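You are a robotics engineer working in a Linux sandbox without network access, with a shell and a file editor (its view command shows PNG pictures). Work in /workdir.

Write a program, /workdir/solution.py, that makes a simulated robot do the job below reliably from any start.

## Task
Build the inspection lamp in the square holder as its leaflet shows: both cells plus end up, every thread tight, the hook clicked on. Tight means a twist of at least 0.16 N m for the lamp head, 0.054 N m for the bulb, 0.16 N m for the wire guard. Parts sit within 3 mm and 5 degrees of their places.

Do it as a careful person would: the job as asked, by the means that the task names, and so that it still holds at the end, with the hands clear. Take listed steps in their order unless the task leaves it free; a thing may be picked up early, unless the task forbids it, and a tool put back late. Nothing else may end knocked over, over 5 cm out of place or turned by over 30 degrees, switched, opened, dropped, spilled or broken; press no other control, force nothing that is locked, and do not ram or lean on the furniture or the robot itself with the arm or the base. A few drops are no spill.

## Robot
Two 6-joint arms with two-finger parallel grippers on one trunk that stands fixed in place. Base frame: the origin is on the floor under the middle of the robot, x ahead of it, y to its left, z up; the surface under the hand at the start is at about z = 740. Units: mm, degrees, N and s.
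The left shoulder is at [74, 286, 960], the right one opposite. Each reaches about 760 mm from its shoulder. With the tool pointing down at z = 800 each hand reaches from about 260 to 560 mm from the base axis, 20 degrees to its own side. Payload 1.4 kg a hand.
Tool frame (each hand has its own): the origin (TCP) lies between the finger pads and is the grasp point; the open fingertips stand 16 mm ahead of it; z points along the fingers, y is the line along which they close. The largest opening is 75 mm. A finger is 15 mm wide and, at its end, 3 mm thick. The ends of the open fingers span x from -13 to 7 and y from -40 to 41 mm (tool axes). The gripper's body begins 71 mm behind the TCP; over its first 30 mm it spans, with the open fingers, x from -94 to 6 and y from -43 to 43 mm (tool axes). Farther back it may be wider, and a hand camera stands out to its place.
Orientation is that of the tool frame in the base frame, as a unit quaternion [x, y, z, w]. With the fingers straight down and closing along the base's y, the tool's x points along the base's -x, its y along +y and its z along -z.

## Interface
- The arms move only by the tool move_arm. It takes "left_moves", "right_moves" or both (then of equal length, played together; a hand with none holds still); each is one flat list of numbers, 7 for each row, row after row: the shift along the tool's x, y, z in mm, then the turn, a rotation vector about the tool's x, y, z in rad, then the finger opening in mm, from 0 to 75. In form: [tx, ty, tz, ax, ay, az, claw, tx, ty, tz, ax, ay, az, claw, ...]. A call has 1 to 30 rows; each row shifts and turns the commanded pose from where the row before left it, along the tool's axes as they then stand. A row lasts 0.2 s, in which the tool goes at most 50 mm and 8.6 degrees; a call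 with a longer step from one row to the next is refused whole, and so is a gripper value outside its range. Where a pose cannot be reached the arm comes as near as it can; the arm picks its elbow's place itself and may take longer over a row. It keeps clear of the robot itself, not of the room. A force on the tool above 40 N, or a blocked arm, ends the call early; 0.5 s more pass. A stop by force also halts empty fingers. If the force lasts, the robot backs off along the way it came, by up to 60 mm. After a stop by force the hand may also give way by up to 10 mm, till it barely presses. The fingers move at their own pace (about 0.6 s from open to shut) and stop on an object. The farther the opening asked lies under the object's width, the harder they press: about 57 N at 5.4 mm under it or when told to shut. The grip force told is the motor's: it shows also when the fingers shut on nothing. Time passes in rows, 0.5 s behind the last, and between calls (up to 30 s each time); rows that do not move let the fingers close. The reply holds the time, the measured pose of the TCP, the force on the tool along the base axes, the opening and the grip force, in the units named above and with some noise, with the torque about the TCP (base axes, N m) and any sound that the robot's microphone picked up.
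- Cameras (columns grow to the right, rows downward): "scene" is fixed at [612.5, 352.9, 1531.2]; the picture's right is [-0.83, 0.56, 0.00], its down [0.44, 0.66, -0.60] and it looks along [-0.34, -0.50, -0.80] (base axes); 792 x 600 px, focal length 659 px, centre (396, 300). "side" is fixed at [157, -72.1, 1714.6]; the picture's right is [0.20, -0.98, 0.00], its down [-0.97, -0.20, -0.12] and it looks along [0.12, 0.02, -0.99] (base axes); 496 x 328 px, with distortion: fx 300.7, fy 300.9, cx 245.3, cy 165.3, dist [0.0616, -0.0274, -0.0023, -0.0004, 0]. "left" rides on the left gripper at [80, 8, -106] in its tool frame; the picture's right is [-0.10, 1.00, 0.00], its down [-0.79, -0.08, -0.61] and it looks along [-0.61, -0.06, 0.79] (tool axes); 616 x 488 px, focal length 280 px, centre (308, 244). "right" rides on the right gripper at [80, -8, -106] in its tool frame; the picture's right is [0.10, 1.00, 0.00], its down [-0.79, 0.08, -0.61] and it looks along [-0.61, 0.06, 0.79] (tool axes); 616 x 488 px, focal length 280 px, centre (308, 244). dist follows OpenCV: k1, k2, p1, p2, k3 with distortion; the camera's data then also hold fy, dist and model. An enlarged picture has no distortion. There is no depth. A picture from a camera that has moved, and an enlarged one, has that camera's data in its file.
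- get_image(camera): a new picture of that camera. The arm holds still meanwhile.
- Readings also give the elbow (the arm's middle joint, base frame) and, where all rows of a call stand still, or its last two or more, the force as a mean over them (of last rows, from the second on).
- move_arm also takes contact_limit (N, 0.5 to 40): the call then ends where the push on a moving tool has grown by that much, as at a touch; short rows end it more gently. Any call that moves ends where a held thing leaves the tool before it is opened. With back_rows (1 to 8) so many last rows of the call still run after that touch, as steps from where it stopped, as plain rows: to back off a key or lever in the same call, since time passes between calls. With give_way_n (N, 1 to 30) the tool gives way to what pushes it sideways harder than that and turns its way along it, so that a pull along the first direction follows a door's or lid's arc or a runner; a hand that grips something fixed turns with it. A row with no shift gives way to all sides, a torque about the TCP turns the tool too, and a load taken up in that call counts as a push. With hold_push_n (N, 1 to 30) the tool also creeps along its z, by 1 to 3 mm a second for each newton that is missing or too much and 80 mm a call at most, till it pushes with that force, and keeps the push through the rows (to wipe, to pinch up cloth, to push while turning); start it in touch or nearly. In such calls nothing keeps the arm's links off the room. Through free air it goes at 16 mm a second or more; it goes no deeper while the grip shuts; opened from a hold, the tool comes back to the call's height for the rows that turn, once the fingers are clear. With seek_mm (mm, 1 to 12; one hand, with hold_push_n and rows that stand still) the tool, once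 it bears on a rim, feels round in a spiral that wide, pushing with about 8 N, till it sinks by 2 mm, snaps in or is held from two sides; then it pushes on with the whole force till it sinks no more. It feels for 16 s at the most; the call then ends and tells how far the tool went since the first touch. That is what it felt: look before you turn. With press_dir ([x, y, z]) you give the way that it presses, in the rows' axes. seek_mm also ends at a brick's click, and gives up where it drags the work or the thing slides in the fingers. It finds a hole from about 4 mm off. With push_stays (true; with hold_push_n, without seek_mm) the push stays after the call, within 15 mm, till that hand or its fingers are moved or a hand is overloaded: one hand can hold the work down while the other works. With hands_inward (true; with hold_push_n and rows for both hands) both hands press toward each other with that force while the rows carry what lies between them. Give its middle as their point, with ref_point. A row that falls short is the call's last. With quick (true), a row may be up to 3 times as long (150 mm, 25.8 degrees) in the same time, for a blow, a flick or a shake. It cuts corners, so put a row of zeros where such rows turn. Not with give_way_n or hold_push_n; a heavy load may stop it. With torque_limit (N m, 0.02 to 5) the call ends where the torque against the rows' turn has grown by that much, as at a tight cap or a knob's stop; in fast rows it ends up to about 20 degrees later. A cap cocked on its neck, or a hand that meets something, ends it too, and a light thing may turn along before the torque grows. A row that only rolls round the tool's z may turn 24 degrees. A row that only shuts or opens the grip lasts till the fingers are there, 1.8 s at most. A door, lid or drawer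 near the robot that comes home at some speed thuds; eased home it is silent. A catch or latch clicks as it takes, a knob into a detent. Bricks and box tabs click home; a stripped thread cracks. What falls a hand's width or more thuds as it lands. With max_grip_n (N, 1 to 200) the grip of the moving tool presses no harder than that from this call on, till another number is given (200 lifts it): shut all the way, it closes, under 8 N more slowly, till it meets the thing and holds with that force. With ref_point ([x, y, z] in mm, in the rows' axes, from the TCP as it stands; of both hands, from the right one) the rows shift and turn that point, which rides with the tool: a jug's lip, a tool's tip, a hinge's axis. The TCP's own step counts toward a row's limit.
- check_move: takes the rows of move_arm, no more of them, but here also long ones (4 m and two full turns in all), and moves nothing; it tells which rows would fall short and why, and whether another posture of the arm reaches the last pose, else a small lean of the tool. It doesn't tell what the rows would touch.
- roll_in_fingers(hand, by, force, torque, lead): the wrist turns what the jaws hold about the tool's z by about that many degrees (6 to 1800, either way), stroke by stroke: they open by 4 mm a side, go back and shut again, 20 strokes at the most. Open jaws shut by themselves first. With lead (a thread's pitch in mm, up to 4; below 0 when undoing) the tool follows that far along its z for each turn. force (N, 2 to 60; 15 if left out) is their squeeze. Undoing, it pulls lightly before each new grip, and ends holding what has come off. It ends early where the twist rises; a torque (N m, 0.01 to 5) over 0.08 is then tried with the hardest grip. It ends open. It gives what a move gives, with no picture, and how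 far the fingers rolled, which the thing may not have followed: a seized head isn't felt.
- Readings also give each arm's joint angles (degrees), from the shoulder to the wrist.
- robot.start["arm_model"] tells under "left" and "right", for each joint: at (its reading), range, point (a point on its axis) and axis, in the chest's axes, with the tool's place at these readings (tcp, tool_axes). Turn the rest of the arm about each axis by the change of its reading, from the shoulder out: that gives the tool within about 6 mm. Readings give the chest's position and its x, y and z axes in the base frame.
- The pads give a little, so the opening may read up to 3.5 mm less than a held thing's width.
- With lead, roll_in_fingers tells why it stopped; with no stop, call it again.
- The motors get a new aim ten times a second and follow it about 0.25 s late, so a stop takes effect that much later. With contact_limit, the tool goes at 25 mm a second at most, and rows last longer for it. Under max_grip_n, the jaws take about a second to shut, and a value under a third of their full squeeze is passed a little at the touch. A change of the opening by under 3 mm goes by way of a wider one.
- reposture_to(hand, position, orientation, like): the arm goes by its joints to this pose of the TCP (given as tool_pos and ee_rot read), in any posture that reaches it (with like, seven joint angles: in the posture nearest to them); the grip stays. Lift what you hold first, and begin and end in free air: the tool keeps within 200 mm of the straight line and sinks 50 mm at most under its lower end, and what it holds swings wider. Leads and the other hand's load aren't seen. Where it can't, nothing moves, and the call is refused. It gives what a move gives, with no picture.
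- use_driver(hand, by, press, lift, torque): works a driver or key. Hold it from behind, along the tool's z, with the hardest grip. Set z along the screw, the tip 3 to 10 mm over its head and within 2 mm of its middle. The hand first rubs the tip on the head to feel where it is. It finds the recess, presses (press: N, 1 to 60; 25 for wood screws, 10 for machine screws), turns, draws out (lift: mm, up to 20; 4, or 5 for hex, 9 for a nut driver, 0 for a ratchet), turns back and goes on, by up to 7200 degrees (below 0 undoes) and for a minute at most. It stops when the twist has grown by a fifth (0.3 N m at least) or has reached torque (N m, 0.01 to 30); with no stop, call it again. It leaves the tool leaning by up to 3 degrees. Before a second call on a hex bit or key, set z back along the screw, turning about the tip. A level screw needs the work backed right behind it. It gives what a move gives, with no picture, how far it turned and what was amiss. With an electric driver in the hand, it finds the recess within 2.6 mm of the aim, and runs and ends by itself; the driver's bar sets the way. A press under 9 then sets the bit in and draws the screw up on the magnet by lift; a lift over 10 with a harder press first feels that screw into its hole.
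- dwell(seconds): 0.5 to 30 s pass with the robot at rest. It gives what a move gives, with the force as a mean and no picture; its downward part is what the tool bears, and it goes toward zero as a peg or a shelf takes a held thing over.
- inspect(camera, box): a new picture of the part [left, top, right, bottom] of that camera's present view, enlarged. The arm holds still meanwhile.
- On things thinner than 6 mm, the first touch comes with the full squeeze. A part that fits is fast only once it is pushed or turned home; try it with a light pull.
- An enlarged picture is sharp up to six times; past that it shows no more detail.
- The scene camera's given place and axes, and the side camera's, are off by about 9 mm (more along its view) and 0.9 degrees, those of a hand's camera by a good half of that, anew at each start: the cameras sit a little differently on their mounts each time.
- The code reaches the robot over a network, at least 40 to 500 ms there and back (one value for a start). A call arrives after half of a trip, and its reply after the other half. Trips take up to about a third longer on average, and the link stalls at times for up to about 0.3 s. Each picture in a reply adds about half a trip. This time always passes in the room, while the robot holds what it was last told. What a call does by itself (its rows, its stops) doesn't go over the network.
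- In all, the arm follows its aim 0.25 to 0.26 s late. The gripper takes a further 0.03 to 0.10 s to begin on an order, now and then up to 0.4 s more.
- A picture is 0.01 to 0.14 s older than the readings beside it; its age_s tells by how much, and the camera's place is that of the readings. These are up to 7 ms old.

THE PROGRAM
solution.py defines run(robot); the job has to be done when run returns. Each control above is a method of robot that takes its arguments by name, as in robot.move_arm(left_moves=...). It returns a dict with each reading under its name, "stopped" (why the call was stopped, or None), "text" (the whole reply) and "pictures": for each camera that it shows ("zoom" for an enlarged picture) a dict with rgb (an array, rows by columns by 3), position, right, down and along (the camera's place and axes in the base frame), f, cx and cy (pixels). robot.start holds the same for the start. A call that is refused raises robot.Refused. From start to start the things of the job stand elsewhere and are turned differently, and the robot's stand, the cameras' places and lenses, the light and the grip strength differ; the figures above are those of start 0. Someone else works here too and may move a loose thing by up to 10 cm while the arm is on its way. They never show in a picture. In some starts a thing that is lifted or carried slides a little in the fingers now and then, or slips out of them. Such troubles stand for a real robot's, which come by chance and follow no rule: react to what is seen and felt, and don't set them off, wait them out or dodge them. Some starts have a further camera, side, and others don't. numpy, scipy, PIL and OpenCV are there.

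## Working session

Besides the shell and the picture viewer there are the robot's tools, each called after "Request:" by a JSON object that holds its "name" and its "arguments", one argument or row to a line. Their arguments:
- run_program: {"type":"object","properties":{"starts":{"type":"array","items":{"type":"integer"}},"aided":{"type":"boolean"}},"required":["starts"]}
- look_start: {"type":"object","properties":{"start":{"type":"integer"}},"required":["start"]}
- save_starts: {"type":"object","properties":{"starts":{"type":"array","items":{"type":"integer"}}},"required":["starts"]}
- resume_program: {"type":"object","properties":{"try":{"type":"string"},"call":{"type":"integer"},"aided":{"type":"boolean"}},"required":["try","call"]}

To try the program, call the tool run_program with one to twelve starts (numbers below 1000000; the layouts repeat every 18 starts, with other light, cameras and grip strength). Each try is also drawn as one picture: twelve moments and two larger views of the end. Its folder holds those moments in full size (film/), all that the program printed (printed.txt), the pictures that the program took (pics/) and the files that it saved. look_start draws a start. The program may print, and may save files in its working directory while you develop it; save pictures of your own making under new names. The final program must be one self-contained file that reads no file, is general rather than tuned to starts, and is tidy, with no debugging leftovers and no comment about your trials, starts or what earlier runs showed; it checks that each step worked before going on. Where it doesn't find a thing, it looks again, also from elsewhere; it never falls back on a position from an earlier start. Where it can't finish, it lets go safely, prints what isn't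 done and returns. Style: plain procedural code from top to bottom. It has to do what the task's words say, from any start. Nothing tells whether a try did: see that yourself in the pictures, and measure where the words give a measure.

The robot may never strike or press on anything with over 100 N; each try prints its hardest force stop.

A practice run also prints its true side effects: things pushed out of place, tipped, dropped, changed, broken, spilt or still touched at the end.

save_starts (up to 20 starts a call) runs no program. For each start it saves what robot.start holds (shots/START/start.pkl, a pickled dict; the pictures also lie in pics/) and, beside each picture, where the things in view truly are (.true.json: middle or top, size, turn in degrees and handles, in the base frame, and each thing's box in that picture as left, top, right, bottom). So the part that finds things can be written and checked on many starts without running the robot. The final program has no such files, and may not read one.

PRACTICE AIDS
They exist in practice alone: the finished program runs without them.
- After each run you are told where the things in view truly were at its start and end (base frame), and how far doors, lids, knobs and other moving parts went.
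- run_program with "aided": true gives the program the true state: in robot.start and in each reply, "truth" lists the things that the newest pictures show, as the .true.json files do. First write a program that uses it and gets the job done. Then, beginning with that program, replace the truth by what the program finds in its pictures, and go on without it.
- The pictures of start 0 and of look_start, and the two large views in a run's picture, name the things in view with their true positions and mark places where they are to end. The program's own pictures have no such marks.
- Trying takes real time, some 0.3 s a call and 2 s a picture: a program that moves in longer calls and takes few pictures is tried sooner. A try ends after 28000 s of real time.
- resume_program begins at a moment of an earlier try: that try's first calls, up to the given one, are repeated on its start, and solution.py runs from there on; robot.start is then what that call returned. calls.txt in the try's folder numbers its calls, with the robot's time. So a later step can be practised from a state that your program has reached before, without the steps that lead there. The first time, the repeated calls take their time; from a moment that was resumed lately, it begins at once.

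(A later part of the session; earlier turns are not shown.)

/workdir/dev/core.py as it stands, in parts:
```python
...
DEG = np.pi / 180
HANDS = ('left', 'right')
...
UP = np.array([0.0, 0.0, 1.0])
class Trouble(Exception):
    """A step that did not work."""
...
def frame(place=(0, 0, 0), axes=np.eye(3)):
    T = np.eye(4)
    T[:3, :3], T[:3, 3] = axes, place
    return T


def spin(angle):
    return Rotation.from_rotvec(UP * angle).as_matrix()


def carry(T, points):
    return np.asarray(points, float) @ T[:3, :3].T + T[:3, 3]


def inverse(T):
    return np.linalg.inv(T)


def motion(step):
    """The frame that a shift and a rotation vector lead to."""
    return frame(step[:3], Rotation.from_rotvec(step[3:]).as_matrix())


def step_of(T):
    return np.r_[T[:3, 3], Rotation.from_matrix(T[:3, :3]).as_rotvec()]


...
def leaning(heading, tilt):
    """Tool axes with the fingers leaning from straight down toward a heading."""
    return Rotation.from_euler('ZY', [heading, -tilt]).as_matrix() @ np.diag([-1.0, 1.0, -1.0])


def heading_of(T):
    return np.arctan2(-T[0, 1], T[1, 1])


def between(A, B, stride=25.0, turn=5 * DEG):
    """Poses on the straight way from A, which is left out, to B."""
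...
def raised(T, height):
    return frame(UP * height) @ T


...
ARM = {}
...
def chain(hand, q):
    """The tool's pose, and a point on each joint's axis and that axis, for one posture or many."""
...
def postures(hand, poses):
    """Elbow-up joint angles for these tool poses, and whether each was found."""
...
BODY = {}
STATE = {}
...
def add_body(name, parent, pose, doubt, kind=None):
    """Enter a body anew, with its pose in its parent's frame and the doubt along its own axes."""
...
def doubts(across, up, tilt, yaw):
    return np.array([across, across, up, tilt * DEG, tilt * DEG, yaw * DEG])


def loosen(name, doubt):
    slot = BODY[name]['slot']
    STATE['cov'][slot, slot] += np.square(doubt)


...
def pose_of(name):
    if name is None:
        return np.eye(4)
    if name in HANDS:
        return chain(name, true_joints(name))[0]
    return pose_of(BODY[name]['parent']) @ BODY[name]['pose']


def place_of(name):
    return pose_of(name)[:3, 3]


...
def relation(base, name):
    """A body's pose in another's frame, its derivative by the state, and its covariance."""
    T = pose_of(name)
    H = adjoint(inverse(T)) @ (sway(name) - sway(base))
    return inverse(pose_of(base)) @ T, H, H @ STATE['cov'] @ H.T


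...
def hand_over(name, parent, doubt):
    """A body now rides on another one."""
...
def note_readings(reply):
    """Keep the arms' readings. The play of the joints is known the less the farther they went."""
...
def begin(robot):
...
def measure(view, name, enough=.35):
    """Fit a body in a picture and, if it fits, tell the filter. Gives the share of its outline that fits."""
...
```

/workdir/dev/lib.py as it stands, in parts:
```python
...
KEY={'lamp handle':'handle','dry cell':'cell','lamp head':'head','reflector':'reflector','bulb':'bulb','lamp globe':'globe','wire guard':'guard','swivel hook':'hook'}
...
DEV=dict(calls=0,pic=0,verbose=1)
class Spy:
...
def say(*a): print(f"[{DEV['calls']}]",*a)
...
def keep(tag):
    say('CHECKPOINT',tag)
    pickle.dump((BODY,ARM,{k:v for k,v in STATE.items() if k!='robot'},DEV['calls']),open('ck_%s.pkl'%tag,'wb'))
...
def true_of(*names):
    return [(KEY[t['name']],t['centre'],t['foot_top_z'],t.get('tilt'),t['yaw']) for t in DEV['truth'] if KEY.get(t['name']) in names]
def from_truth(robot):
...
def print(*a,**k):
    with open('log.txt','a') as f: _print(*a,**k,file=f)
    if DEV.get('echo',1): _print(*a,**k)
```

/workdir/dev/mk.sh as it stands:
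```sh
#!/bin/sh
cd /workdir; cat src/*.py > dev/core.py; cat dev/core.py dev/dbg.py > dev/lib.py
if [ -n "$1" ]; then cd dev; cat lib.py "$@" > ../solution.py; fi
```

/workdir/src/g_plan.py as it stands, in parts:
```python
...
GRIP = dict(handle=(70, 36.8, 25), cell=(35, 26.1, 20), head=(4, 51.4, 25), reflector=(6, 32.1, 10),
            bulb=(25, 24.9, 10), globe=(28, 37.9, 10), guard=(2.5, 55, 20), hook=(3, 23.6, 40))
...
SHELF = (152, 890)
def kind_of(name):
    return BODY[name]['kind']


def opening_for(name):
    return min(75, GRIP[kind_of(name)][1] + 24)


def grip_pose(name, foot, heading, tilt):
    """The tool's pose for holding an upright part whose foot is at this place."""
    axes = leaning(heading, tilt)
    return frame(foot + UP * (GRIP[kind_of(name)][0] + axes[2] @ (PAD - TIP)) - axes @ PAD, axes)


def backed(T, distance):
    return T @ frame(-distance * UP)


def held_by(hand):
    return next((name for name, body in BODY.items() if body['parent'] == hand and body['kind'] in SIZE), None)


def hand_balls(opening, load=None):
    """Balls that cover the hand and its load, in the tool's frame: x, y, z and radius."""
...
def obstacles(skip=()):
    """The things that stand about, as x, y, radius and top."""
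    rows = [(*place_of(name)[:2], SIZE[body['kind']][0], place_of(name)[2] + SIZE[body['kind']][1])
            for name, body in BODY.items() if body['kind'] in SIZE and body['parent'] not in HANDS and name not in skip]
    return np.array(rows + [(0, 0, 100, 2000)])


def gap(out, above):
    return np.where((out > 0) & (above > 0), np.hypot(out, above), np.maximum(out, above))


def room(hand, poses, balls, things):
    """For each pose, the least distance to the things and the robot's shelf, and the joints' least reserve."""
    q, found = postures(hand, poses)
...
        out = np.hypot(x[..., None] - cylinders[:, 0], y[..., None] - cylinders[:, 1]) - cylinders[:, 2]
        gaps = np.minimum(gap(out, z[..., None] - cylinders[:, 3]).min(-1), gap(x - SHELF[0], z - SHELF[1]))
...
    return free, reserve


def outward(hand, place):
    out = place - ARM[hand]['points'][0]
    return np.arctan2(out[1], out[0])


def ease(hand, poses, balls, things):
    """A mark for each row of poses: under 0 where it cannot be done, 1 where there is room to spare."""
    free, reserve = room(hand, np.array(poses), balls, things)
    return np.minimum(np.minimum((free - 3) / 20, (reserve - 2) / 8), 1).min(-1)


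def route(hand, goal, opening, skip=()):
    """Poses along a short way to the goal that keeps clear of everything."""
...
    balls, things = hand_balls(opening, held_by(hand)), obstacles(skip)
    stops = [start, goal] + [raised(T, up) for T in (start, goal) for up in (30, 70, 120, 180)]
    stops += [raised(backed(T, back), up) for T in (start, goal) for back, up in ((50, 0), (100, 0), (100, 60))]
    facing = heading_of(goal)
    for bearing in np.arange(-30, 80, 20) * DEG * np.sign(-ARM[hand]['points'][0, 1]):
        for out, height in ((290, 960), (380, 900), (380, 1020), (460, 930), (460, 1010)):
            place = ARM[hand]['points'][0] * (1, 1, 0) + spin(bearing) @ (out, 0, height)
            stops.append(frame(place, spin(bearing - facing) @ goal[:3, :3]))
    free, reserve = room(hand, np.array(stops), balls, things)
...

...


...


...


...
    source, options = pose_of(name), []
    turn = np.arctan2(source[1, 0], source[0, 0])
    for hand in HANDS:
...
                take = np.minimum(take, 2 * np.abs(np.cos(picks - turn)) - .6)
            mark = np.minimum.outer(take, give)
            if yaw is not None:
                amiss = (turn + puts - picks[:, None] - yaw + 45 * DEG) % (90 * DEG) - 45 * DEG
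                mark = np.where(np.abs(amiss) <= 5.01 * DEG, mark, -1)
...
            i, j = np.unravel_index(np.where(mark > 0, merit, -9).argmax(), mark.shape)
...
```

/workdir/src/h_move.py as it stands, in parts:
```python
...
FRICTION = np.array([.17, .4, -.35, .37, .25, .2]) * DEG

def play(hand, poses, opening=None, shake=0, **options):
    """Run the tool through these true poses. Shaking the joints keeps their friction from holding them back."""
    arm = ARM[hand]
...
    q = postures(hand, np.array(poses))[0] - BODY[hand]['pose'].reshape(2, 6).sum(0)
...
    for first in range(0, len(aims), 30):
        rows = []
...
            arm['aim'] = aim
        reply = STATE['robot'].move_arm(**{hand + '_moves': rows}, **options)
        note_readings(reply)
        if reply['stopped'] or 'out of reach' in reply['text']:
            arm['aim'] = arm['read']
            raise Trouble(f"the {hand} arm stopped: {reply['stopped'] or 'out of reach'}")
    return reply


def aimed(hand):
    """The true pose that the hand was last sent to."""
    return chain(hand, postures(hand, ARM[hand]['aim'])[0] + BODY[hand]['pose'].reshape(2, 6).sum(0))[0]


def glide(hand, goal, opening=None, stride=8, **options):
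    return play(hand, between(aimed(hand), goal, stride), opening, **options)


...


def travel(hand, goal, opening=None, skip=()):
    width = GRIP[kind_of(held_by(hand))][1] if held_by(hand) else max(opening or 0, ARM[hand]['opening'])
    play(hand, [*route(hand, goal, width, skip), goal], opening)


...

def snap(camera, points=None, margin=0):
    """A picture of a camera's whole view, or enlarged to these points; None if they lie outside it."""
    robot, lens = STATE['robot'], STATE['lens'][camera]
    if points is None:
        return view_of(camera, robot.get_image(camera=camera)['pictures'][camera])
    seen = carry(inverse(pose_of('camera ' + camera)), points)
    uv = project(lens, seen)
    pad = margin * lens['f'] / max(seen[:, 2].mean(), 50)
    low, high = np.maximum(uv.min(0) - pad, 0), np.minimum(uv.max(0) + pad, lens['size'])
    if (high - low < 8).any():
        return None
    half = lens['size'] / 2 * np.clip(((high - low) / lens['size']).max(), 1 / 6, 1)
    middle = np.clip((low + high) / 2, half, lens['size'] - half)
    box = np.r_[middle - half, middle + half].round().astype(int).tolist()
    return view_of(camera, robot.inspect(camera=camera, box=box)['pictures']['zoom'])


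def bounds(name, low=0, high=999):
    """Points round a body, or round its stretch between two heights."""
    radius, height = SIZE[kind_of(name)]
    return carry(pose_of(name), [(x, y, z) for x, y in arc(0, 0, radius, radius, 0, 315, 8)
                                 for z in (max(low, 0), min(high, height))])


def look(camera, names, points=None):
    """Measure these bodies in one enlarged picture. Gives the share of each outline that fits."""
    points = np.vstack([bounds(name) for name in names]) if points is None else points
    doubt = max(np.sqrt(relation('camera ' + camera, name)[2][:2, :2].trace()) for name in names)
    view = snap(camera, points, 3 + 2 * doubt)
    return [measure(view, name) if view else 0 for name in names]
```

```bash
cd /workdir/src && python3 - <<'EOF'
s=open('g_plan.py').read()
i=s.index('def room(');j=s.index('def outward(')
s=s[:i]+'''def room(hand, poses, balls, things):
    """For each pose, the least distance to the things and the robot's shelf, and the joints' least reserve."""
    q, found = postures(hand, poses)
    joints, read = chain(hand, q)[1], q - BODY[hand]['pose'][:6]
    reserve = np.minimum(read - ARM[hand]['range'][:, 0], ARM[hand]['range'][:, 1] - read).min(-1) / DEG
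    reserve = np.where(found, np.minimum(reserve, read[..., 2] / DEG - 15), -99)
    forearm = np.stack([joints[..., 3, :], .3 * joints[..., 2, :] + .7 * joints[..., 3, :]], -1)
    free, radii = np.inf, np.r_[balls[:, 3], 48, 42]
    for T, cylinders in ((poses, things), (chain(hand, read)[0], things[-1:])):
        x, y, z = np.moveaxis(np.concatenate([T[..., :3, :3] @ balls[:, :3].T + T[..., :3, 3:], forearm], -1), -2, 0)
        out = np.hypot(x[..., None] - cylinders[:, 0], y[..., None] - cylinders[:, 1]) - cylinders[:, 2]
        gaps = np.minimum(gap(out, z[..., None] - cylinders[:, 3]).min(-1), gap(x - SHELF[0], z - SHELF[1]))
        free = np.minimum(free, (gaps - radii).min(-1))
    return free, reserve


'''+s[j:]
i=s.index('def plan_transfer(')
s=s[:i]+'''SWINGS = np.arange(-90, 91, 10) * DEG


def ease_at(hand, name, foot, tilt, skip, rise):
    """The mark of each heading for taking or leaving a part at this place."""
    holds = [grip_pose(name, foot, heading, tilt) for heading in outward(hand, foot) + SWINGS]
    ways = [[T, backed(T, 30), backed(T, 60), raised(T, rise)] for T in holds]
    return ease(hand, ways, hand_balls(opening_for(name)), obstacles([name, *skip]))


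def swing_range(marks, middle):
    """The first and last of the headings that can be swung through from one of them."""
    blocked = np.flatnonzero(np.r_[True, (marks < .3) | (np.abs(SWINGS) > 61 * DEG), True]) - 1
    return min(blocked[blocked <= middle].max() + 1, middle), max(blocked[blocked >= middle].min() - 1, middle)


def plan_transfer(name, foot, rise, skip, yaw=None, screwed=False):
    """The hand, tilt and headings that best take a part from where it is to this place."""
    source, options = pose_of(name), []
    turn = np.arctan2(source[1, 0], source[0, 0])
    for hand in HANDS:
        picks, puts = outward(hand, source[:3, 3]) + SWINGS, outward(hand, foot) + SWINGS
        for tilt in np.arange(35 if name == 'guard' else 10, 46, 5) * DEG:
            take = ease_at(hand, name, source[:3, 3], tilt, [BODY[name]['parent']], 25)
            give = ease_at(hand, name, foot, tilt, skip, rise)
            if name == 'hook':
                take = np.minimum(take, 2 * np.abs(np.cos(picks - turn)) - .6)
            mark = np.minimum.outer(take, give)
            if yaw is not None:
                amiss = (turn + puts - picks[:, None] - yaw + 45 * DEG) % (90 * DEG) - 45 * DEG
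                mark = np.where(np.abs(amiss) <= 5.01 * DEG, mark, -1)
            merit = mark + .1 * (take[:, None] + give) - .1 * SWINGS[:, None] ** 2 - .2 * SWINGS ** 2
            i, j = np.unravel_index(np.where(mark > 0, merit, -9).argmax(), mark.shape)
            first, last = swing_range(ease_at(hand, name, foot, tilt, skip, 12), j) if screwed else (0, 12)
            if mark[i, j] > 0 and last - first >= 4:
                bonus = .06 * (last - first) - abs(tilt / DEG - 25) / 200 + .12 * (hand == STATE.get('busy'))
                options.append((merit[i, j] + bonus, dict(hand=hand, tilt=tilt, pick=picks[i], put=puts[j],
                                                          swing=(puts[last], puts[first]))))
    return max(options, key=lambda option: option[0])[1] if options else None

'''
open('g_plan.py','w').write(s)

s=open('h_move.py').read()
i=s.index('def play(');j=s.index('def snap(')
s=s[:i]+'''def play(hand, poses, opening=None, shake=0, **options):
    """Run the tool through these true poses. Shaking the joints keeps their friction from holding them back."""
    arm = ARM[hand]
    openings = np.broadcast_to(arm['told'] if opening is None else opening, len(poses))
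    q = postures(hand, np.array(poses))[0] - BODY[hand]['pose'].reshape(2, 6).sum(0)
    aims = chain(hand, q + np.outer(shake * (-1) ** np.arange(len(q)), FRICTION))[0]
    for first in range(0, len(aims), 30):
        rows = []
        for aim, arm['told'] in zip(aims[first:first + 30], openings[first:]):
            rows += [*step_of(inverse(arm['aim']) @ aim).round(6).tolist(), float(arm['told'])]
            arm['aim'] = aim
        reply = STATE['robot'].move_arm(**{hand + '_moves': rows}, **options)
        note_readings(reply)
        if reply['stopped'] or 'out of reach' in reply['text']:
            arm['aim'] = arm['read']
            raise Trouble(f"the {hand} arm stopped: {reply['stopped'] or 'out of reach'}")
    return reply


def aimed(hand):
    """The true pose that the hand was last sent to."""
    return chain(hand, postures(hand, ARM[hand]['aim'])[0] + BODY[hand]['pose'].reshape(2, 6).sum(0))[0]


def glide(hand, goal, opening=None, stride=8, **options):
    return play(hand, between(aimed(hand), goal, stride), opening, **options)


def settle(hand, goal):
    """Go the last bit to a goal in free air, and learn how far the arm rests from its aim."""
    arm, way = ARM[hand], list(between(aimed(hand), goal, 5, 2 * DEG))
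    way += [goal] * max(6, 12 - len(way))
    play(hand, way, shake=np.minimum(np.arange(len(way))[::-1] * .22, 2.4))
    arm['aim'] = arm['aim'] @ motion(.7 * step_of(inverse(arm['aim']) @ arm['read']))


def travel(hand, goal, opening=None, skip=()):
    width = GRIP[kind_of(held_by(hand))][1] if held_by(hand) else max(opening or 0, ARM[hand]['opening'])
    play(hand, [*route(hand, goal, width, skip), goal], opening)


def grip(hand, opening, force=200):
    return play(hand, [aimed(hand)], opening, max_grip_n=force)


'''+s[j:]
open('h_move.py','w').write(s)
s=open('g_plan.py').read()
s=s.replace("    start = pose_of(hand)\n    balls, things","    start = aimed(hand)\n    balls, things")
open('g_plan.py','w').write(s)
EOF
cat > j_steps.py <<'EOF'

# ---------------------------------------------------------------- the steps

ORDER = ('handle', 'cell 1', 'cell 2', 'head', 'reflector', 'bulb', 'globe', 'guard', 'hook')
# What each part goes onto and, over that one's foot, the heights of the part's foot: where it clears all,
# where it meets the narrow place, where it has got in far enough to be let go, and where it ends.
FIT = {'handle': ('holder', 28.7, 28.7, 5, 5), 'cell 1': ('handle', 108.6, 108.6, 77, 8),
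       'cell 2': ('handle', 108.6, 108.6, 77, 58), 'head': ('handle', 108.6, 108.6, 106, 99.5),
       'reflector': ('head', 35.6, 35.6, 24, 21.7), 'bulb': ('head', 37.7, 35.6, 29, 22),
       'globe': ('head', 74, 37.7, 21.7, 21.7), 'guard': ('head', 92, 28.6, 26, 21.7),
       'hook': ('guard', 86.8, 86.8, 83, 79.7)}
SQUEEZE = dict(head=8, bulb=4, guard=8)


def park(hand):
    side = np.sign(ARM[hand]['points'][0, 1])
    travel(hand, frame((290, side * 450, 980), leaning(side * 30 * DEG, 10 * DEG)), 75)


def take_turn(hand):
    if STATE.get('busy') not in (None, hand):
        park(STATE['busy'])
    STATE['busy'] = hand


def lamp():
    """The holder and what is built on it."""
    return ['holder'] + [name for name in ORDER if BODY[name]['parent'] not in ('table', *HANDS)]


def yaw_doubt(name, doubt):
    return doubt if name in ('handle', 'guard', 'hook') else 0


def rest_on(name, base, height, doubt):
    """A part now stands in the middle of another."""
    yaw = step_of(relation(base, name)[0])[5]
    add_body(name, base, frame(UP * height, spin(yaw)), doubt)


def rocked(tilt):
    """The lamp has been touched and may stand otherwise in its holder."""
    if BODY['handle']['parent'] == 'holder':
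        rest_on('handle', 'holder', FIT['handle'][4], doubts(.5, .2, tilt, 1.2))


def pick(name, plan):
    hand, heading, tilt = plan['hand'], plan['pick'], plan['tilt']
    take_turn(hand)
    travel(hand, backed(grip_pose(name, place_of(name), heading, tilt), 60), opening_for(name))
    for short in (7, 0, 0, 0):
        if look(hand, [name])[0] < .35:
            raise Trouble(f'the {name} is not where it was')
        goal = grip_pose(name, place_of(name) + UP * short, heading, tilt)
        if not short and np.linalg.norm(place_of(hand) - goal[:3, 3]) < 1.8:
            break
        settle(hand, goal)
    grip(hand, 0, GRIP[kind_of(name)][2])
    hand_over(name, hand, doubts(1.5, 1, 2, yaw_doubt(name, 3)))
    glide(hand, raised(aimed(hand), 25))
    if look(hand, [name])[0] < .35:
        raise Trouble(f'the {name} is not in the hand')


def over(name, base, height, heading):
    """The tool's pose that has its load upright on the axis of the base, at this height."""
    B, tool = pose_of(base) @ frame(UP * height), inverse(BODY[name]['pose'])
    yaw = heading - heading_of(B @ tool)
    if name == 'handle':
        yaw = np.round(yaw / (90 * DEG)) * 90 * DEG
    return B @ frame(axes=spin(yaw)) @ tool


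def offset(name):
    """How far a part is from the axis of what it goes onto, and how high over that one's foot."""
    x, y, z = relation(FIT[name][0], name)[0][:3, 3]
    return np.hypot(x, y), z


def look_at_joint(camera, name):
    base, _, mouth, _, _ = FIT[name]
    below = [base] + (['handle'] if base == 'head' else [])
    return look(camera, [name] + below, np.r_[bounds(name), bounds(base, mouth - 36)])


def jiggle(hand, name, height, heading, radius):
    """Lower the load with a small circling and shaking, so that it finds its way in."""
    goal = over(name, FIT[name][0], height, heading)
    start = raised(goal, aimed(hand)[2, 3] - goal[2, 3])
    way = between(start, goal, max(.55, (start - goal)[2, 3] / 28))
    fade = np.minimum(1, np.arange(len(way))[::-1] / 4)
    way[:, :2, 3] += radius * fade[:, None] * np.array([spin(k * 50 * DEG)[:2, 0] for k in range(len(way))])
    play(hand, way, shake=1.8 * fade)


def insert(name, plan):
    hand, heading = plan['hand'], plan['put']
    base, clear, mouth, inside, _ = FIT[name]
    travel(hand, over(name, base, clear + 18, heading))
    loosen(name, doubts(1.5, 1.5, 2, 0))
    if look_at_joint(hand, name)[0] < .35:
        raise Trouble(f'the {name} is not in the hand')
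    if clear > mouth + 5:
        settle(hand, over(name, base, clear + 3, heading))
        look_at_joint(hand, name)
    for attempt in range(6):
        for _ in range(4):
            settle(hand, over(name, base, mouth + 5, heading))
            loosen(name, doubts(.1, .1, .1, 0))
            look_at_joint(hand, name)
            if offset(name)[0] < 1.5:
                break
        jiggle(hand, name, max(inside - 5, mouth - 10), heading, .3 + .3 * attempt)
        if inside < mouth - 6 and offset(name)[1] < mouth - 3:
            jiggle(hand, name, inside - (4 if FIT[name][4] > inside - 1 else 0), heading, .3)
        rocked(.8)
        loosen(name, doubts(.5, .5, 1, 0))
        look_at_joint(hand, name)
        if offset(name)[1] < min(inside + 3, (inside + mouth) / 2):
            return
        glide(hand, raised(aimed(hand), mouth + 9 - max(inside - 5, mouth - 10)), stride=4)
        rocked(.15)
    raise Trouble(f'the {name} does not go in')


def let_go(hand, name, height):
    grip(hand, opening_for(name))
    rest_on(name, FIT[name][0], height, doubts(.3, .5, .3, yaw_doubt(name, 2)))
    rocked(.15)


def stroke(hand, name, plan, squeeze, **options):
    """Swing the open hand back, grip the part and turn it clockwise."""
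    foot, (first, last) = place_of(name), plan['swing']
    now = heading_of(aimed(hand))
    back = np.linspace(now, first, 2 + int(abs(first - now) / (8.3 * DEG)))[1:]
    forth = np.linspace(first, last, 2 + int((first - last) / (8.3 * DEG)))
    play(hand, [grip_pose(name, foot + UP * 1.5, heading, plan['tilt']) for heading in back], opening_for(name))
    grip(hand, 0, squeeze)
    return play(hand, [grip_pose(name, foot - UP * 2.5, heading, plan['tilt']) for heading in forth], **options)

EOF
cd ../dev; cat > pp.py <<'EOF'
DEV['echo']=0
def on_table(): return [n for n,b in BODY.items() if b['parent']=='table']
def rel(base,name):
    T,_,C=relation(base,name);R=T[:3,:3]
    return 'at %s tilt %s sd %s'%(T[:3,3].round(2),(R[:2,2]/DEG).round(1),np.sqrt((R@C[:3,:3]@R.T).diagonal()).round(2))
def tr(*n): return ' '.join('%s%s z%s t%s y%s'%(a,b[:2],c[0],d,e) for a,b,c,d,e in true_of(*n))
_laj=look_at_joint
def look_at_joint(camera,name):
    r=_laj(camera,name);say('joint',camera,name,np.round(r,2),rel(FIT[name][0],name),'|',tr(kind_of(name)) if name[:4]!='cell' else '');return r
_jig=jiggle
def jiggle(hand,name,height,heading,radius):
    _jig(hand,name,height,heading,radius);say('jiggle to',height,rel(FIT[name][0],name)[:48],ARM[hand]['force'])
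_grip=grip
def grip(hand,opening,force=200):
    r=_grip(hand,opening,force)
    if not opening and DEV.get('sg',1): say('gripped',ARM[hand]['opening'],r[hand+'_gripper_force'])
    return r
def setup(robot):
    begin(Spy(robot));from_truth(robot);DEV['verbose']=0
    for h in HANDS:
        v=snap(h,carry(pose_of(h),[(7,-55,-30),(7,55,-30),(7,0,16),(-30,0,-20)]),12);print(h,measure(v,'fingers '+h))
    for h in HANDS: park(h)
    v=snap('scene');print([(n,round(float(measure(v,n,.45)),2)) for n in on_table()])
    for h in HANDS:
        s=1 if h=='left' else -1
        hx,hy,_=place_of('holder')
        for dx,dy,z,dh,t in((-60,s*130,960,-10,25),(-20,s*40,930,25,35)):
            p=np.array([min(hx+dx,430),hy+dy,z]);travel(h,frame(p,leaning(outward(h,p)+s*dh*DEG,t*DEG)))
            v=snap(h)
            for n in sorted(on_table(),key=lambda n:n not in('holder','handle','head')): measure(v,n,.45)
        park(h)
    keep('survey');DEV['verbose']=1
EOF
cat > q5.py <<'EOF'
def report(hand,r,k,name):
    say('STROKE',k,'Mz',r[hand+'_torque'][2],'lag %.2f'%((step_of(inverse(ARM[hand]['read'])@ARM[hand]['aim'])[3:]@ARM[hand]['read'][:3,:3].T/DEG)[2]),'F',r[hand+'_contact_force'],'w',ARM[hand]['opening'],r[hand+'_gripper_force'])
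def screw(name,plan):
    hand=plan['hand'];base=FIT[name][0];DEV['sg']=0
    P=frame(place_of(name));A=aimed(hand);a=plan['swing'][1]-heading_of(A)
    grip(hand,0,SQUEEZE[name])
    play(hand,[P@frame(axes=spin(x))@inverse(P)@A for x in np.linspace(0,a,2+int(abs(a)/(7*DEG)))[1:]])
    let_go(hand,name,offset(name)[1]);last=None;still=0;squeeze=SQUEEZE[name];ladder=[]
    for k in range(40):
        rocked(.15);rest_on(name,base,offset(name)[1]-(.5 if not still else 0),doubts(.1,.7,.15,yaw_doubt(name,30)))
        look(hand,[name,'handle','holder'] if name=='head' else [name,'head','handle'],np.r_[bounds(name),bounds('handle',20 if name=='head' else 80)])
        t=true_of(name);y=t[0][4] if t else None;say('   after',rel(base,name),tr(name))
        if last is not None and y is not None and abs((y-last+180)%360-180)<20: still+=1
        last=y
        if still>=2:
            if not ladder and still==2: ladder=list(DEV['ladder'][name])
            if not ladder: break
            squeeze=ladder.pop(0);still+=1
        r=stroke(hand,name,plan,squeeze);report(hand,r,(k,squeeze),name);grip(hand,opening_for(name))
    DEV['sg']=1
def run(robot):
    setup(robot)
    k=int(abs(robot.start['left_tool_pos'][0])*10)%2;say('variant',k)
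    DEV['ladder']=[dict(head=(14,),bulb=(6,),guard=(14,22,35,60)),dict(head=(14,22,35,60),bulb=(6,9,14,22),guard=(14,))][k]
    for name in ORDER:
        base,clear,mouth,inside,seat=FIT[name]
        plan=plan_transfer(name,carry(pose_of(base),UP*seat if name[:4]!='cell' else UP*inside),clear+18-(seat if name[:4]!='cell' else inside),lamp(),0 if name=='handle' else None,name in SQUEEZE)
        say('=====',name,plan['hand'],np.array([plan['tilt'],plan['pick'],plan['put'],*plan['swing']])/DEG,'t',DEV['t'])
        hand=plan['hand'];pick(name,plan)
        try: insert(name,plan)
        except Trouble as e:
            say('TROUBLE',e)
            if 'go in' not in str(e): return
            jiggle(hand,name,inside-5,plan['put'],.5)
        if name in SQUEEZE: screw(name,plan)
        else:
            if name=='hook':
                for j in range(10):
                    r=glide(hand,raised(aimed(hand),-4),stride=1.5);say('push',rel(base,name)[:48],ARM[hand]['force'])
                    if 'click' in r['text']: break
                look_at_joint(hand,name);glide(hand,raised(aimed(hand),4*j+6),stride=3)
            let_go(hand,name,seat)
        glide(hand,backed(aimed(hand),60))
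        if name[:4]!='cell': look_at_joint(hand,name);look_at_joint('scene',name)
        keep(name.replace(' ',''))
    park(hand);look('scene',lamp());say(tr(*KEY.values()))
EOF
./mk.sh pp.py q5.py; python3 -c "import lib"
```

```text
(no output)
```

Request:
{"name": "run_program", "arguments": {
  "starts": [10,7,4,13,11,16],
  "aided": true
}}

```text
start 10: the program crashed; ended at 370 s after 163 calls; force stops 0; side effects: il head is still touched; picture: runs/016_start10/film.png
truly, at the start (base frame, mm): lamp handle middle [372.0, 10.0, 794.0], turned 3.0 degrees; dry cell middle [521.0, 170.0, 765.0], turned -137.0 degrees; dry cell middle [357.0, 134.0, 765.0], turned 157.0 degrees; reflector middle [294.0, -150.0, 748.0], turned -80.0 degrees; lamp globe middle [510.0, 62.0, 774.0], turned 15.0 degrees; lamp head middle [607.0, 127.0, 758.0], turned 136.0 degrees; bulb middle [456.0, -112.0, 765.0], turned -26.0 degrees; wire guard middle [532.0, -189.0, 783.0], turned -6.0 degrees; swivel hook middle [394.0, 61.0, 767.0], turned 3.0 degrees; red scrap tray middle [365.0, 350.0, 752.0], turned -87.0 degrees; black thumb nut middle [465.0, 469.0, 876.0], turned -90.0 degrees; stripped gear middle [515.0, 365.0, 754.0], turned -90.0 degrees; yellow banana plug middle [541.0, -379.0, 747.0], turned 90.0 degrees; yellow patch lead middle [395.0, -457.0, 743.0]; gearbox cover middle [465.0, 530.0, 858.0], turned -90.0 degrees
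truly, at the end (base frame, mm): lamp handle middle [465.0, -7.0, 801.0], turned 0.0 degrees; dry cell middle [465.0, -8.0, 779.0], turned -161.0 degrees; reflector middle [294.0, -150.0, 748.0], turned -80.0 degrees; lamp globe middle [510.0, 62.0, 774.0], turned 15.0 degrees; lamp head middle [465.0, -2.0, 864.0], turned 116.0 degrees; bulb middle [456.0, -112.0, 765.0], turned -26.0 degrees; wire guard middle [532.0, -189.0, 783.0], turned -6.0 degrees; swivel hook middle [394.0, 61.0, 767.0], turned 3.0 degrees; yellow patch lead middle [395.0, -457.0, 743.0]; lamp leaflet middle [775.0, 56.0, 873.0], turned -89.0 degrees; yellow banana plug middle [541.0, -379.0, 747.0], turned 90.0 degrees; yellow banana plug middle [541.0, -535.0, 747.0], turned 90.0 degrees; blue banana plug middle [541.0, -582.0, 747.0], turned 90.0 degrees; red scrap tray middle [365.0, 350.0, 752.0], turned -87.0 degrees; stripped gear middle [515.0, 365.0, 754.0], turned -90.0 degrees
Traceback (most recent call last):
  File "solution.py", line 1085, in run
    if name in SQUEEZE: screw(name,plan)
                        ~~~~~^^^^^^^^^^^
  File "solution.py", line 1069, in screw
    r=stroke(hand,name,plan,squeeze);report(hand,r,(k,squeeze),name);grip(hand,opening_for(name))
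  File "solution.py", line 951, in stroke
    return play(hand, [grip_pose(name, foot - UP * 2.5, heading, plan['tilt']) for heading in forth], **options)
  File "solution.py", line 751, in play
    raise Trouble(f"the {hand} arm stopped: {reply['stopped'] or 'out of reach'}")
<run_path>.Trouble: the left arm stopped: stopped in row 16 (left hand): the held thing left the tool; the commanded pose is now the measured one

start 7: the program ran to its end; ended at 240 s after 102 calls; force stops 0; side effects: none; picture: runs/016_start7/film.png
truly, at the start (base frame, mm): lamp handle middle [417.0, 110.0, 794.0], turned 83.0 degrees; dry cell middle [336.0, 116.0, 765.0], turned 164.0 degrees; dry cell middle [206.0, 20.0, 765.0], turned 28.0 degrees; reflector middle [518.0, -36.0, 748.0], turned -107.0 degrees; lamp globe middle [483.0, -102.0, 774.0], turned 19.0 degrees; lamp head middle [542.0, 193.0, 758.0], turned 48.0 degrees; bulb middle [374.0, 46.0, 765.0], turned -161.0 degrees; wire guard middle [371.0, -218.0, 783.0], turned -75.0 degrees; swivel hook middle [204.0, -203.0, 767.0], turned 37.0 degrees; red scrap tray middle [265.0, 300.0, 752.0], turned -87.0 degrees; stripped gear middle [415.0, 315.0, 754.0], turned -90.0 degrees; black thumb nut middle [365.0, 419.0, 876.0], turned -90.0 degrees; yellow banana plug middle [441.0, -429.0, 747.0], turned 90.0 degrees; lamp leaflet middle [652.0, -94.0, 873.0], turned -89.0 degrees; gearbox cover middle [365.0, 480.0, 858.0], turned -90.0 degrees; yellow patch lead middle [295.0, -507.0, 743.0]
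truly, at the end (base frame, mm): lamp handle middle [365.0, -60.0, 799.0], turned 90.0 degrees; dry cell middle [366.0, -60.0, 778.0], turned 148.0 degrees; dry cell middle [365.0, -59.0, 828.0], turned -59.0 degrees; reflector middle [518.0, -36.0, 748.0], turned -107.0 degrees; lamp globe middle [483.0, -102.0, 774.0], turned 19.0 degrees; lamp head middle [487.0, 138.0, 758.0], turned 14.0 degrees; bulb middle [374.0, 46.0, 765.0], turned -161.0 degrees; wire guard middle [371.0, -218.0, 783.0], turned -75.0 degrees; swivel hook middle [204.0, -203.0, 767.0], turned 37.0 degrees; yellow patch lead middle [295.0, -507.0, 743.0]; lamp leaflet middle [652.0, -94.0, 873.0], turned -89.0 degrees; yellow banana plug middle [441.0, -429.0, 747.0], turned 90.0 degrees; stripped gear middle [415.0, 315.0, 754.0], turned -90.0 degrees; yellow banana plug middle [441.0, -585.0, 747.0], turned 90.0 degrees; red scrap tray middle [265.0, 300.0, 752.0], turned -87.0 degrees; blue banana plug middle [441.0, -632.0, 747.0], turned 90.0 degrees

start 4: the program crashed; ended at 319 s after 154 calls; force stops 0; side effects: il head is still touched; picture: runs/016_start4/film.png
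truly, at the start (base frame, mm): lamp handle middle [505.0, 114.0, 794.0], turned -39.0 degrees; dry cell middle [439.0, 179.0, 765.0], turned 102.0 degrees; dry cell middle [342.0, 167.0, 765.0], turned -22.0 degrees; reflector middle [385.0, 33.0, 748.0], turned 121.0 degrees; lamp globe middle [577.0, 115.0, 774.0], turned -115.0 degrees; lamp head middle [511.0, 205.0, 758.0], turned -2.0 degrees; bulb middle [580.0, -119.0, 765.0], turned -171.0 degrees; wire guard middle [371.0, -201.0, 783.0], turned 2.0 degrees; swivel hook middle [498.0, -125.0, 767.0], turned 55.0 degrees; black thumb nut middle [515.0, 469.0, 876.0], turned -90.0 degrees; gearbox cover middle [515.0, 530.0, 858.0], turned -90.0 degrees; red scrap tray middle [415.0, 350.0, 752.0], turned -87.0 degrees; yellow patch lead middle [445.0, -457.0, 743.0]; stripped gear middle [565.0, 365.0, 754.0], turned -90.0 degrees; yellow banana plug middle [591.0, -379.0, 747.0], turned 90.0 degrees; yellow banana plug middle [591.0, -535.0, 747.0], turned 90.0 degrees
truly, at the end (base frame, mm): lamp handle middle [515.0, -8.0, 800.0], turned -90.0 degrees; dry cell middle [514.0, -8.0, 779.0], turned 83.0 degrees; dry cell middle [516.0, -7.0, 829.0], turned -30.0 degrees; reflector middle [385.0, 33.0, 748.0], turned 121.0 degrees; lamp globe middle [577.0, 115.0, 774.0], turned -115.0 degrees; lamp head middle [515.0, -4.0, 864.0], turned -24.0 degrees; bulb middle [580.0, -119.0, 765.0], turned -171.0 degrees; wire guard middle [371.0, -201.0, 783.0], turned 2.0 degrees; swivel hook middle [498.0, -125.0, 767.0], turned 55.0 degrees; lamp leaflet middle [798.0, -36.0, 873.0], turned -96.0 degrees; yellow patch lead middle [445.0, -457.0, 743.0]; yellow banana plug middle [591.0, -535.0, 747.0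], turned 90.0 degrees; yellow banana plug middle [591.0, -379.0, 747.0], turned 90.0 degrees; blue banana plug middle [591.0, -582.0, 747.0], turned 90.0 degrees; red scrap tray middle [415.0, 350.0, 752.0], turned -87.0 degrees; stripped gear middle [565.0, 365.0, 754.0], turned -90.0 degrees
Traceback (most recent call last):
  File "solution.py", line 1085, in run
    if name in SQUEEZE: screw(name,plan)
                        ~~~~~^^^^^^^^^^^
  File "solution.py", line 1069, in screw
    r=stroke(hand,name,plan,squeeze);report(hand,r,(k,squeeze),name);grip(hand,opening_for(name))
  File "solution.py", line 951, in stroke
    return play(hand, [grip_pose(name, foot - UP * 2.5, heading, plan['tilt']) for heading in forth], **options)
  File "solution.py", line 751, in play
    raise Trouble(f"the {hand} arm stopped: {reply['stopped'] or 'out of reach'}")
<run_path>.Trouble: the left arm stopped: stopped in row 14 (left hand): the held thing left the tool; the commanded pose is now the measured one

start 13: the program crashed; ended at 341 s after 156 calls; force stops 0; side effects: il head is still touched; picture: runs/016_start13/film.png
truly, at the start (base frame, mm): lamp handle middle [408.0, -4.0, 794.0], turned -57.0 degrees; dry cell middle [544.0, 126.0, 765.0], turned -53.0 degrees; dry cell middle [404.0, 196.0, 765.0], turned -116.0 degrees; reflector middle [558.0, 60.0, 748.0], turned 101.0 degrees; lamp globe middle [339.0, -104.0, 774.0], turned 177.0 degrees; lamp head middle [258.0, 15.0, 758.0], turned -97.0 degrees; bulb middle [312.0, 257.0, 765.0], turned -23.0 degrees; wire guard middle [505.0, -114.0, 783.0], turned -75.0 degrees; swivel hook middle [260.0, -69.0, 767.0], turned 115.0 degrees; red scrap tray middle [315.0, 450.0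, 752.0], turned -87.0 degrees; yellow banana plug middle [491.0, -279.0, 747.0], turned 90.0 degrees; yellow patch lead middle [345.0, -357.0, 743.0]; black thumb nut middle [415.0, 569.0, 876.0], turned -90.0 degrees; stripped gear middle [465.0, 465.0, 754.0], turned -90.0 degrees; gearbox cover middle [415.0, 630.0, 858.0], turned -90.0 degrees
truly, at the end (base frame, mm): lamp handle middle [412.0, 91.0, 800.0], turned -90.0 degrees; dry cell middle [413.0, 90.0, 779.0], turned -63.0 degrees; dry cell middle [411.0, 91.0, 829.0], turned -117.0 degrees; reflector middle [558.0, 60.0, 748.0], turned 101.0 degrees; lamp globe middle [339.0, -104.0, 774.0], turned 177.0 degrees; lamp head middle [408.0, 91.0, 864.0], turned 167.0 degrees; bulb middle [312.0, 257.0, 765.0], turned -23.0 degrees; wire guard middle [505.0, -114.0, 783.0], turned -75.0 degrees; swivel hook middle [260.0, -69.0, 767.0], turned 115.0 degrees; black thumb nut middle [415.0, 569.0, 876.0], turned -90.0 degrees; red scrap tray middle [315.0, 450.0, 752.0], turned -87.0 degrees; gearbox cover middle [415.0, 630.0, 858.0], turned -90.0 degrees; stripped gear middle [465.0, 465.0, 754.0], turned -90.0 degrees; lamp leaflet middle [725.0, 135.0, 873.0], turned -88.0 degrees; yellow banana plug middle [491.0, -279.0, 747.0], turned 90.0 degrees
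Traceback (most recent call last):
  File "solution.py", line 1085, in run
    if name in SQUEEZE: screw(name,plan)
                        ~~~~~^^^^^^^^^^^
  File "solution.py", line 1069, in screw
    r=stroke(hand,name,plan,squeeze);report(hand,r,(k,squeeze),name);grip(hand,opening_for(name))
  File "solution.py", line 951, in stroke
    return play(hand, [grip_pose(name, foot - UP * 2.5, heading, plan['tilt']) for heading in forth], **options)
  File "solution.py", line 751, in play
    raise Trouble(f"the {hand} arm stopped: {reply['stopped'] or 'out of reach'}")
<run_path>.Trouble: the right arm stopped: stopped in row 16 (right hand): the held thing left the tool; the commanded pose is now the measured one

start 11: the program crashed; ended at 381 s after 164 calls; force stops 0; side effects: il head is still touched; picture: runs/016_start11/film.png
truly, at the start (base frame, mm): lamp handle middle [344.0, 50.0, 794.0], turned 81.0 degrees; dry cell middle [399.0, 116.0, 765.0], turned 122.0 degrees; dry cell middle [251.0, -2.0, 765.0], turned -85.0 degrees; reflector middle [507.0, -106.0, 748.0], turned -143.0 degrees; lamp globe middle [462.0, -204.0, 774.0], turned -56.0 degrees; lamp head middle [269.0, -120.0, 758.0], turned 99.0 degrees; bulb middle [434.0, -5.0, 765.0], turned -90.0 degrees; wire guard middle [465.0, -307.0, 783.0], turned -47.0 degrees; swivel hook middle [371.0, -193.0, 767.0], turned -63.0 degrees; black thumb nut middle [365.0, 369.0, 876.0], turned -90.0 degrees; gearbox cover middle [365.0, 430.0, 858.0], turned -90.0 degrees; red scrap tray middle [265.0, 250.0, 752.0], turned -87.0 degrees; stripped gear middle [415.0, 265.0, 754.0], turned -90.0 degrees; yellow banana plug middle [441.0, -479.0, 747.0], turned 90.0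 degrees; lamp leaflet middle [662.0, -89.0, 873.0], turned -89.0 degrees; gearbox leaflet middle [674.0, 430.0, 873.0], turned -90.0 degrees
truly, at the end (base frame, mm): lamp handle middle [367.0, -107.0, 801.0], turned 90.0 degrees; dry cell middle [366.0, -109.0, 780.0], turned 102.0 degrees; dry cell middle [368.0, -105.0, 829.0], turned -62.0 degrees; reflector middle [507.0, -106.0, 748.0], turned -143.0 degrees; lamp globe middle [462.0, -204.0, 774.0], turned -56.0 degrees; lamp head middle [369.0, -102.0, 864.0], turned -172.0 degrees; bulb middle [434.0, -5.0, 765.0], turned -90.0 degrees; wire guard middle [465.0, -307.0, 783.0], turned -47.0 degrees; swivel hook middle [371.0, -193.0, 767.0], turned -63.0 degrees; yellow patch lead middle [295.0, -557.0, 743.0]; yellow banana plug middle [441.0, -479.0, 747.0], turned 90.0 degrees; lamp leaflet middle [662.0, -89.0, 873.0], turned -89.0 degrees; yellow banana plug middle [441.0, -635.0, 747.0], turned 90.0 degrees; blue banana plug middle [441.0, -682.0, 747.0], turned 90.0 degrees; red scrap tray middle [265.0, 250.0, 752.0], turned -87.0 degrees; stripped gear middle [415.0, 265.0, 754.0], turned -90.0 degrees
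Traceback (most recent call last):
  File "solution.py", line 1085, in run
    if name in SQUEEZE: screw(name,plan)
                        ~~~~~^^^^^^^^^^^
  File "solution.py", line 1069, in screw
    r=stroke(hand,name,plan,squeeze);report(hand,r,(k,squeeze),name);grip(hand,opening_for(name))
  File "solution.py", line 951, in stroke
    return play(hand, [grip_pose(name, foot - UP * 2.5, heading, plan['tilt']) for heading in forth], **options)
  File "solution.py", line 751, in play
    raise Trouble(f"the {hand} arm stopped: {reply['stopped'] or 'out of reach'}")
<run_path>.Trouble: the left arm stopped: stopped in row 16 (left hand): the held thing left the tool; the commanded pose is now the measured one

start 16: the program crashed; ended at 376 s after 162 calls; force stops 0; side effects: il head is still touched; picture: runs/016_start16/film.png
truly, at the start (base frame, mm): lamp handle middle [366.0, 211.0, 794.0], turned 1.0 degrees; dry cell middle [509.0, 160.0, 765.0], turned -36.0 degrees; dry cell middle [301.0, 153.0, 765.0], turned -84.0 degrees; reflector middle [325.0, 20.0, 748.0], turned -160.0 degrees; lamp globe middle [412.0, -125.0, 774.0], turned 164.0 degrees; lamp head middle [585.0, 248.0, 758.0], turned -89.0 degrees; bulb middle [323.0, -134.0, 765.0], turned 83.0 degrees; wire guard middle [597.0, -8.0, 783.0], turned -102.0 degrees; swivel hook middle [340.0, -189.0, 767.0], turned 71.0 degrees; red scrap tray middle [365.0, 400.0, 752.0], turned -87.0 degrees; yellow patch lead middle [395.0, -407.0, 743.0]; yellow banana plug middle [541.0, -329.0, 747.0], turned 90.0 degrees; stripped gear middle [515.0, 415.0, 754.0], turned -90.0 degrees; black thumb nut middle [465.0, 519.0, 876.0], turned -90.0 degrees
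truly, at the end (base frame, mm): lamp handle middle [464.0, 43.0, 801.0], turned 0.0 degrees; dry cell middle [464.0, 42.0, 780.0], turned -48.0 degrees; dry cell middle [463.0, 45.0, 830.0], turned -63.0 degrees; reflector middle [325.0, 20.0, 748.0], turned -160.0 degrees; lamp globe middle [412.0, -125.0, 774.0], turned 164.0 degrees; lamp head middle [462.0, 48.0, 864.0], turned -116.0 degrees; bulb middle [323.0, -134.0, 765.0], turned 83.0 degrees; wire guard middle [597.0, -8.0, 783.0], turned -102.0 degrees; swivel hook middle [340.0, -189.0, 767.0], turned 71.0 degrees; yellow patch lead middle [395.0, -407.0, 743.0]; lamp leaflet middle [770.0, 43.0, 873.0], turned -88.0 degrees; yellow banana plug middle [541.0, -485.0, 747.0], turned 90.0 degrees; blue banana plug middle [541.0, -532.0, 747.0], turned 90.0 degrees; yellow banana plug middle [541.0, -329.0, 747.0], turned 90.0 degrees; red scrap tray middle [365.0, 400.0, 752.0], turned -87.0 degrees; stripped gear middle [515.0, 415.0, 754.0], turned -90.0 degrees
Traceback (most recent call last):
  File "solution.py", line 1085, in run
    if name in SQUEEZE: screw(name,plan)
                        ~~~~~^^^^^^^^^^^
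  File "solution.py", line 1069, in screw
    r=stroke(hand,name,plan,squeeze);report(hand,r,(k,squeeze),name);grip(hand,opening_for(name))
  File "solution.py", line 951, in stroke
    return play(hand, [grip_pose(name, foot - UP * 2.5, heading, plan['tilt']) for heading in forth], **options)
  File "solution.py", line 751, in play
    raise Trouble(f"the {hand} arm stopped: {reply['stopped'] or 'out of reach'}")
<run_path>.Trouble: the left arm stopped: stopped in row 15 (left hand): the held thing left the tool; the commanded pose is now the measured one
```

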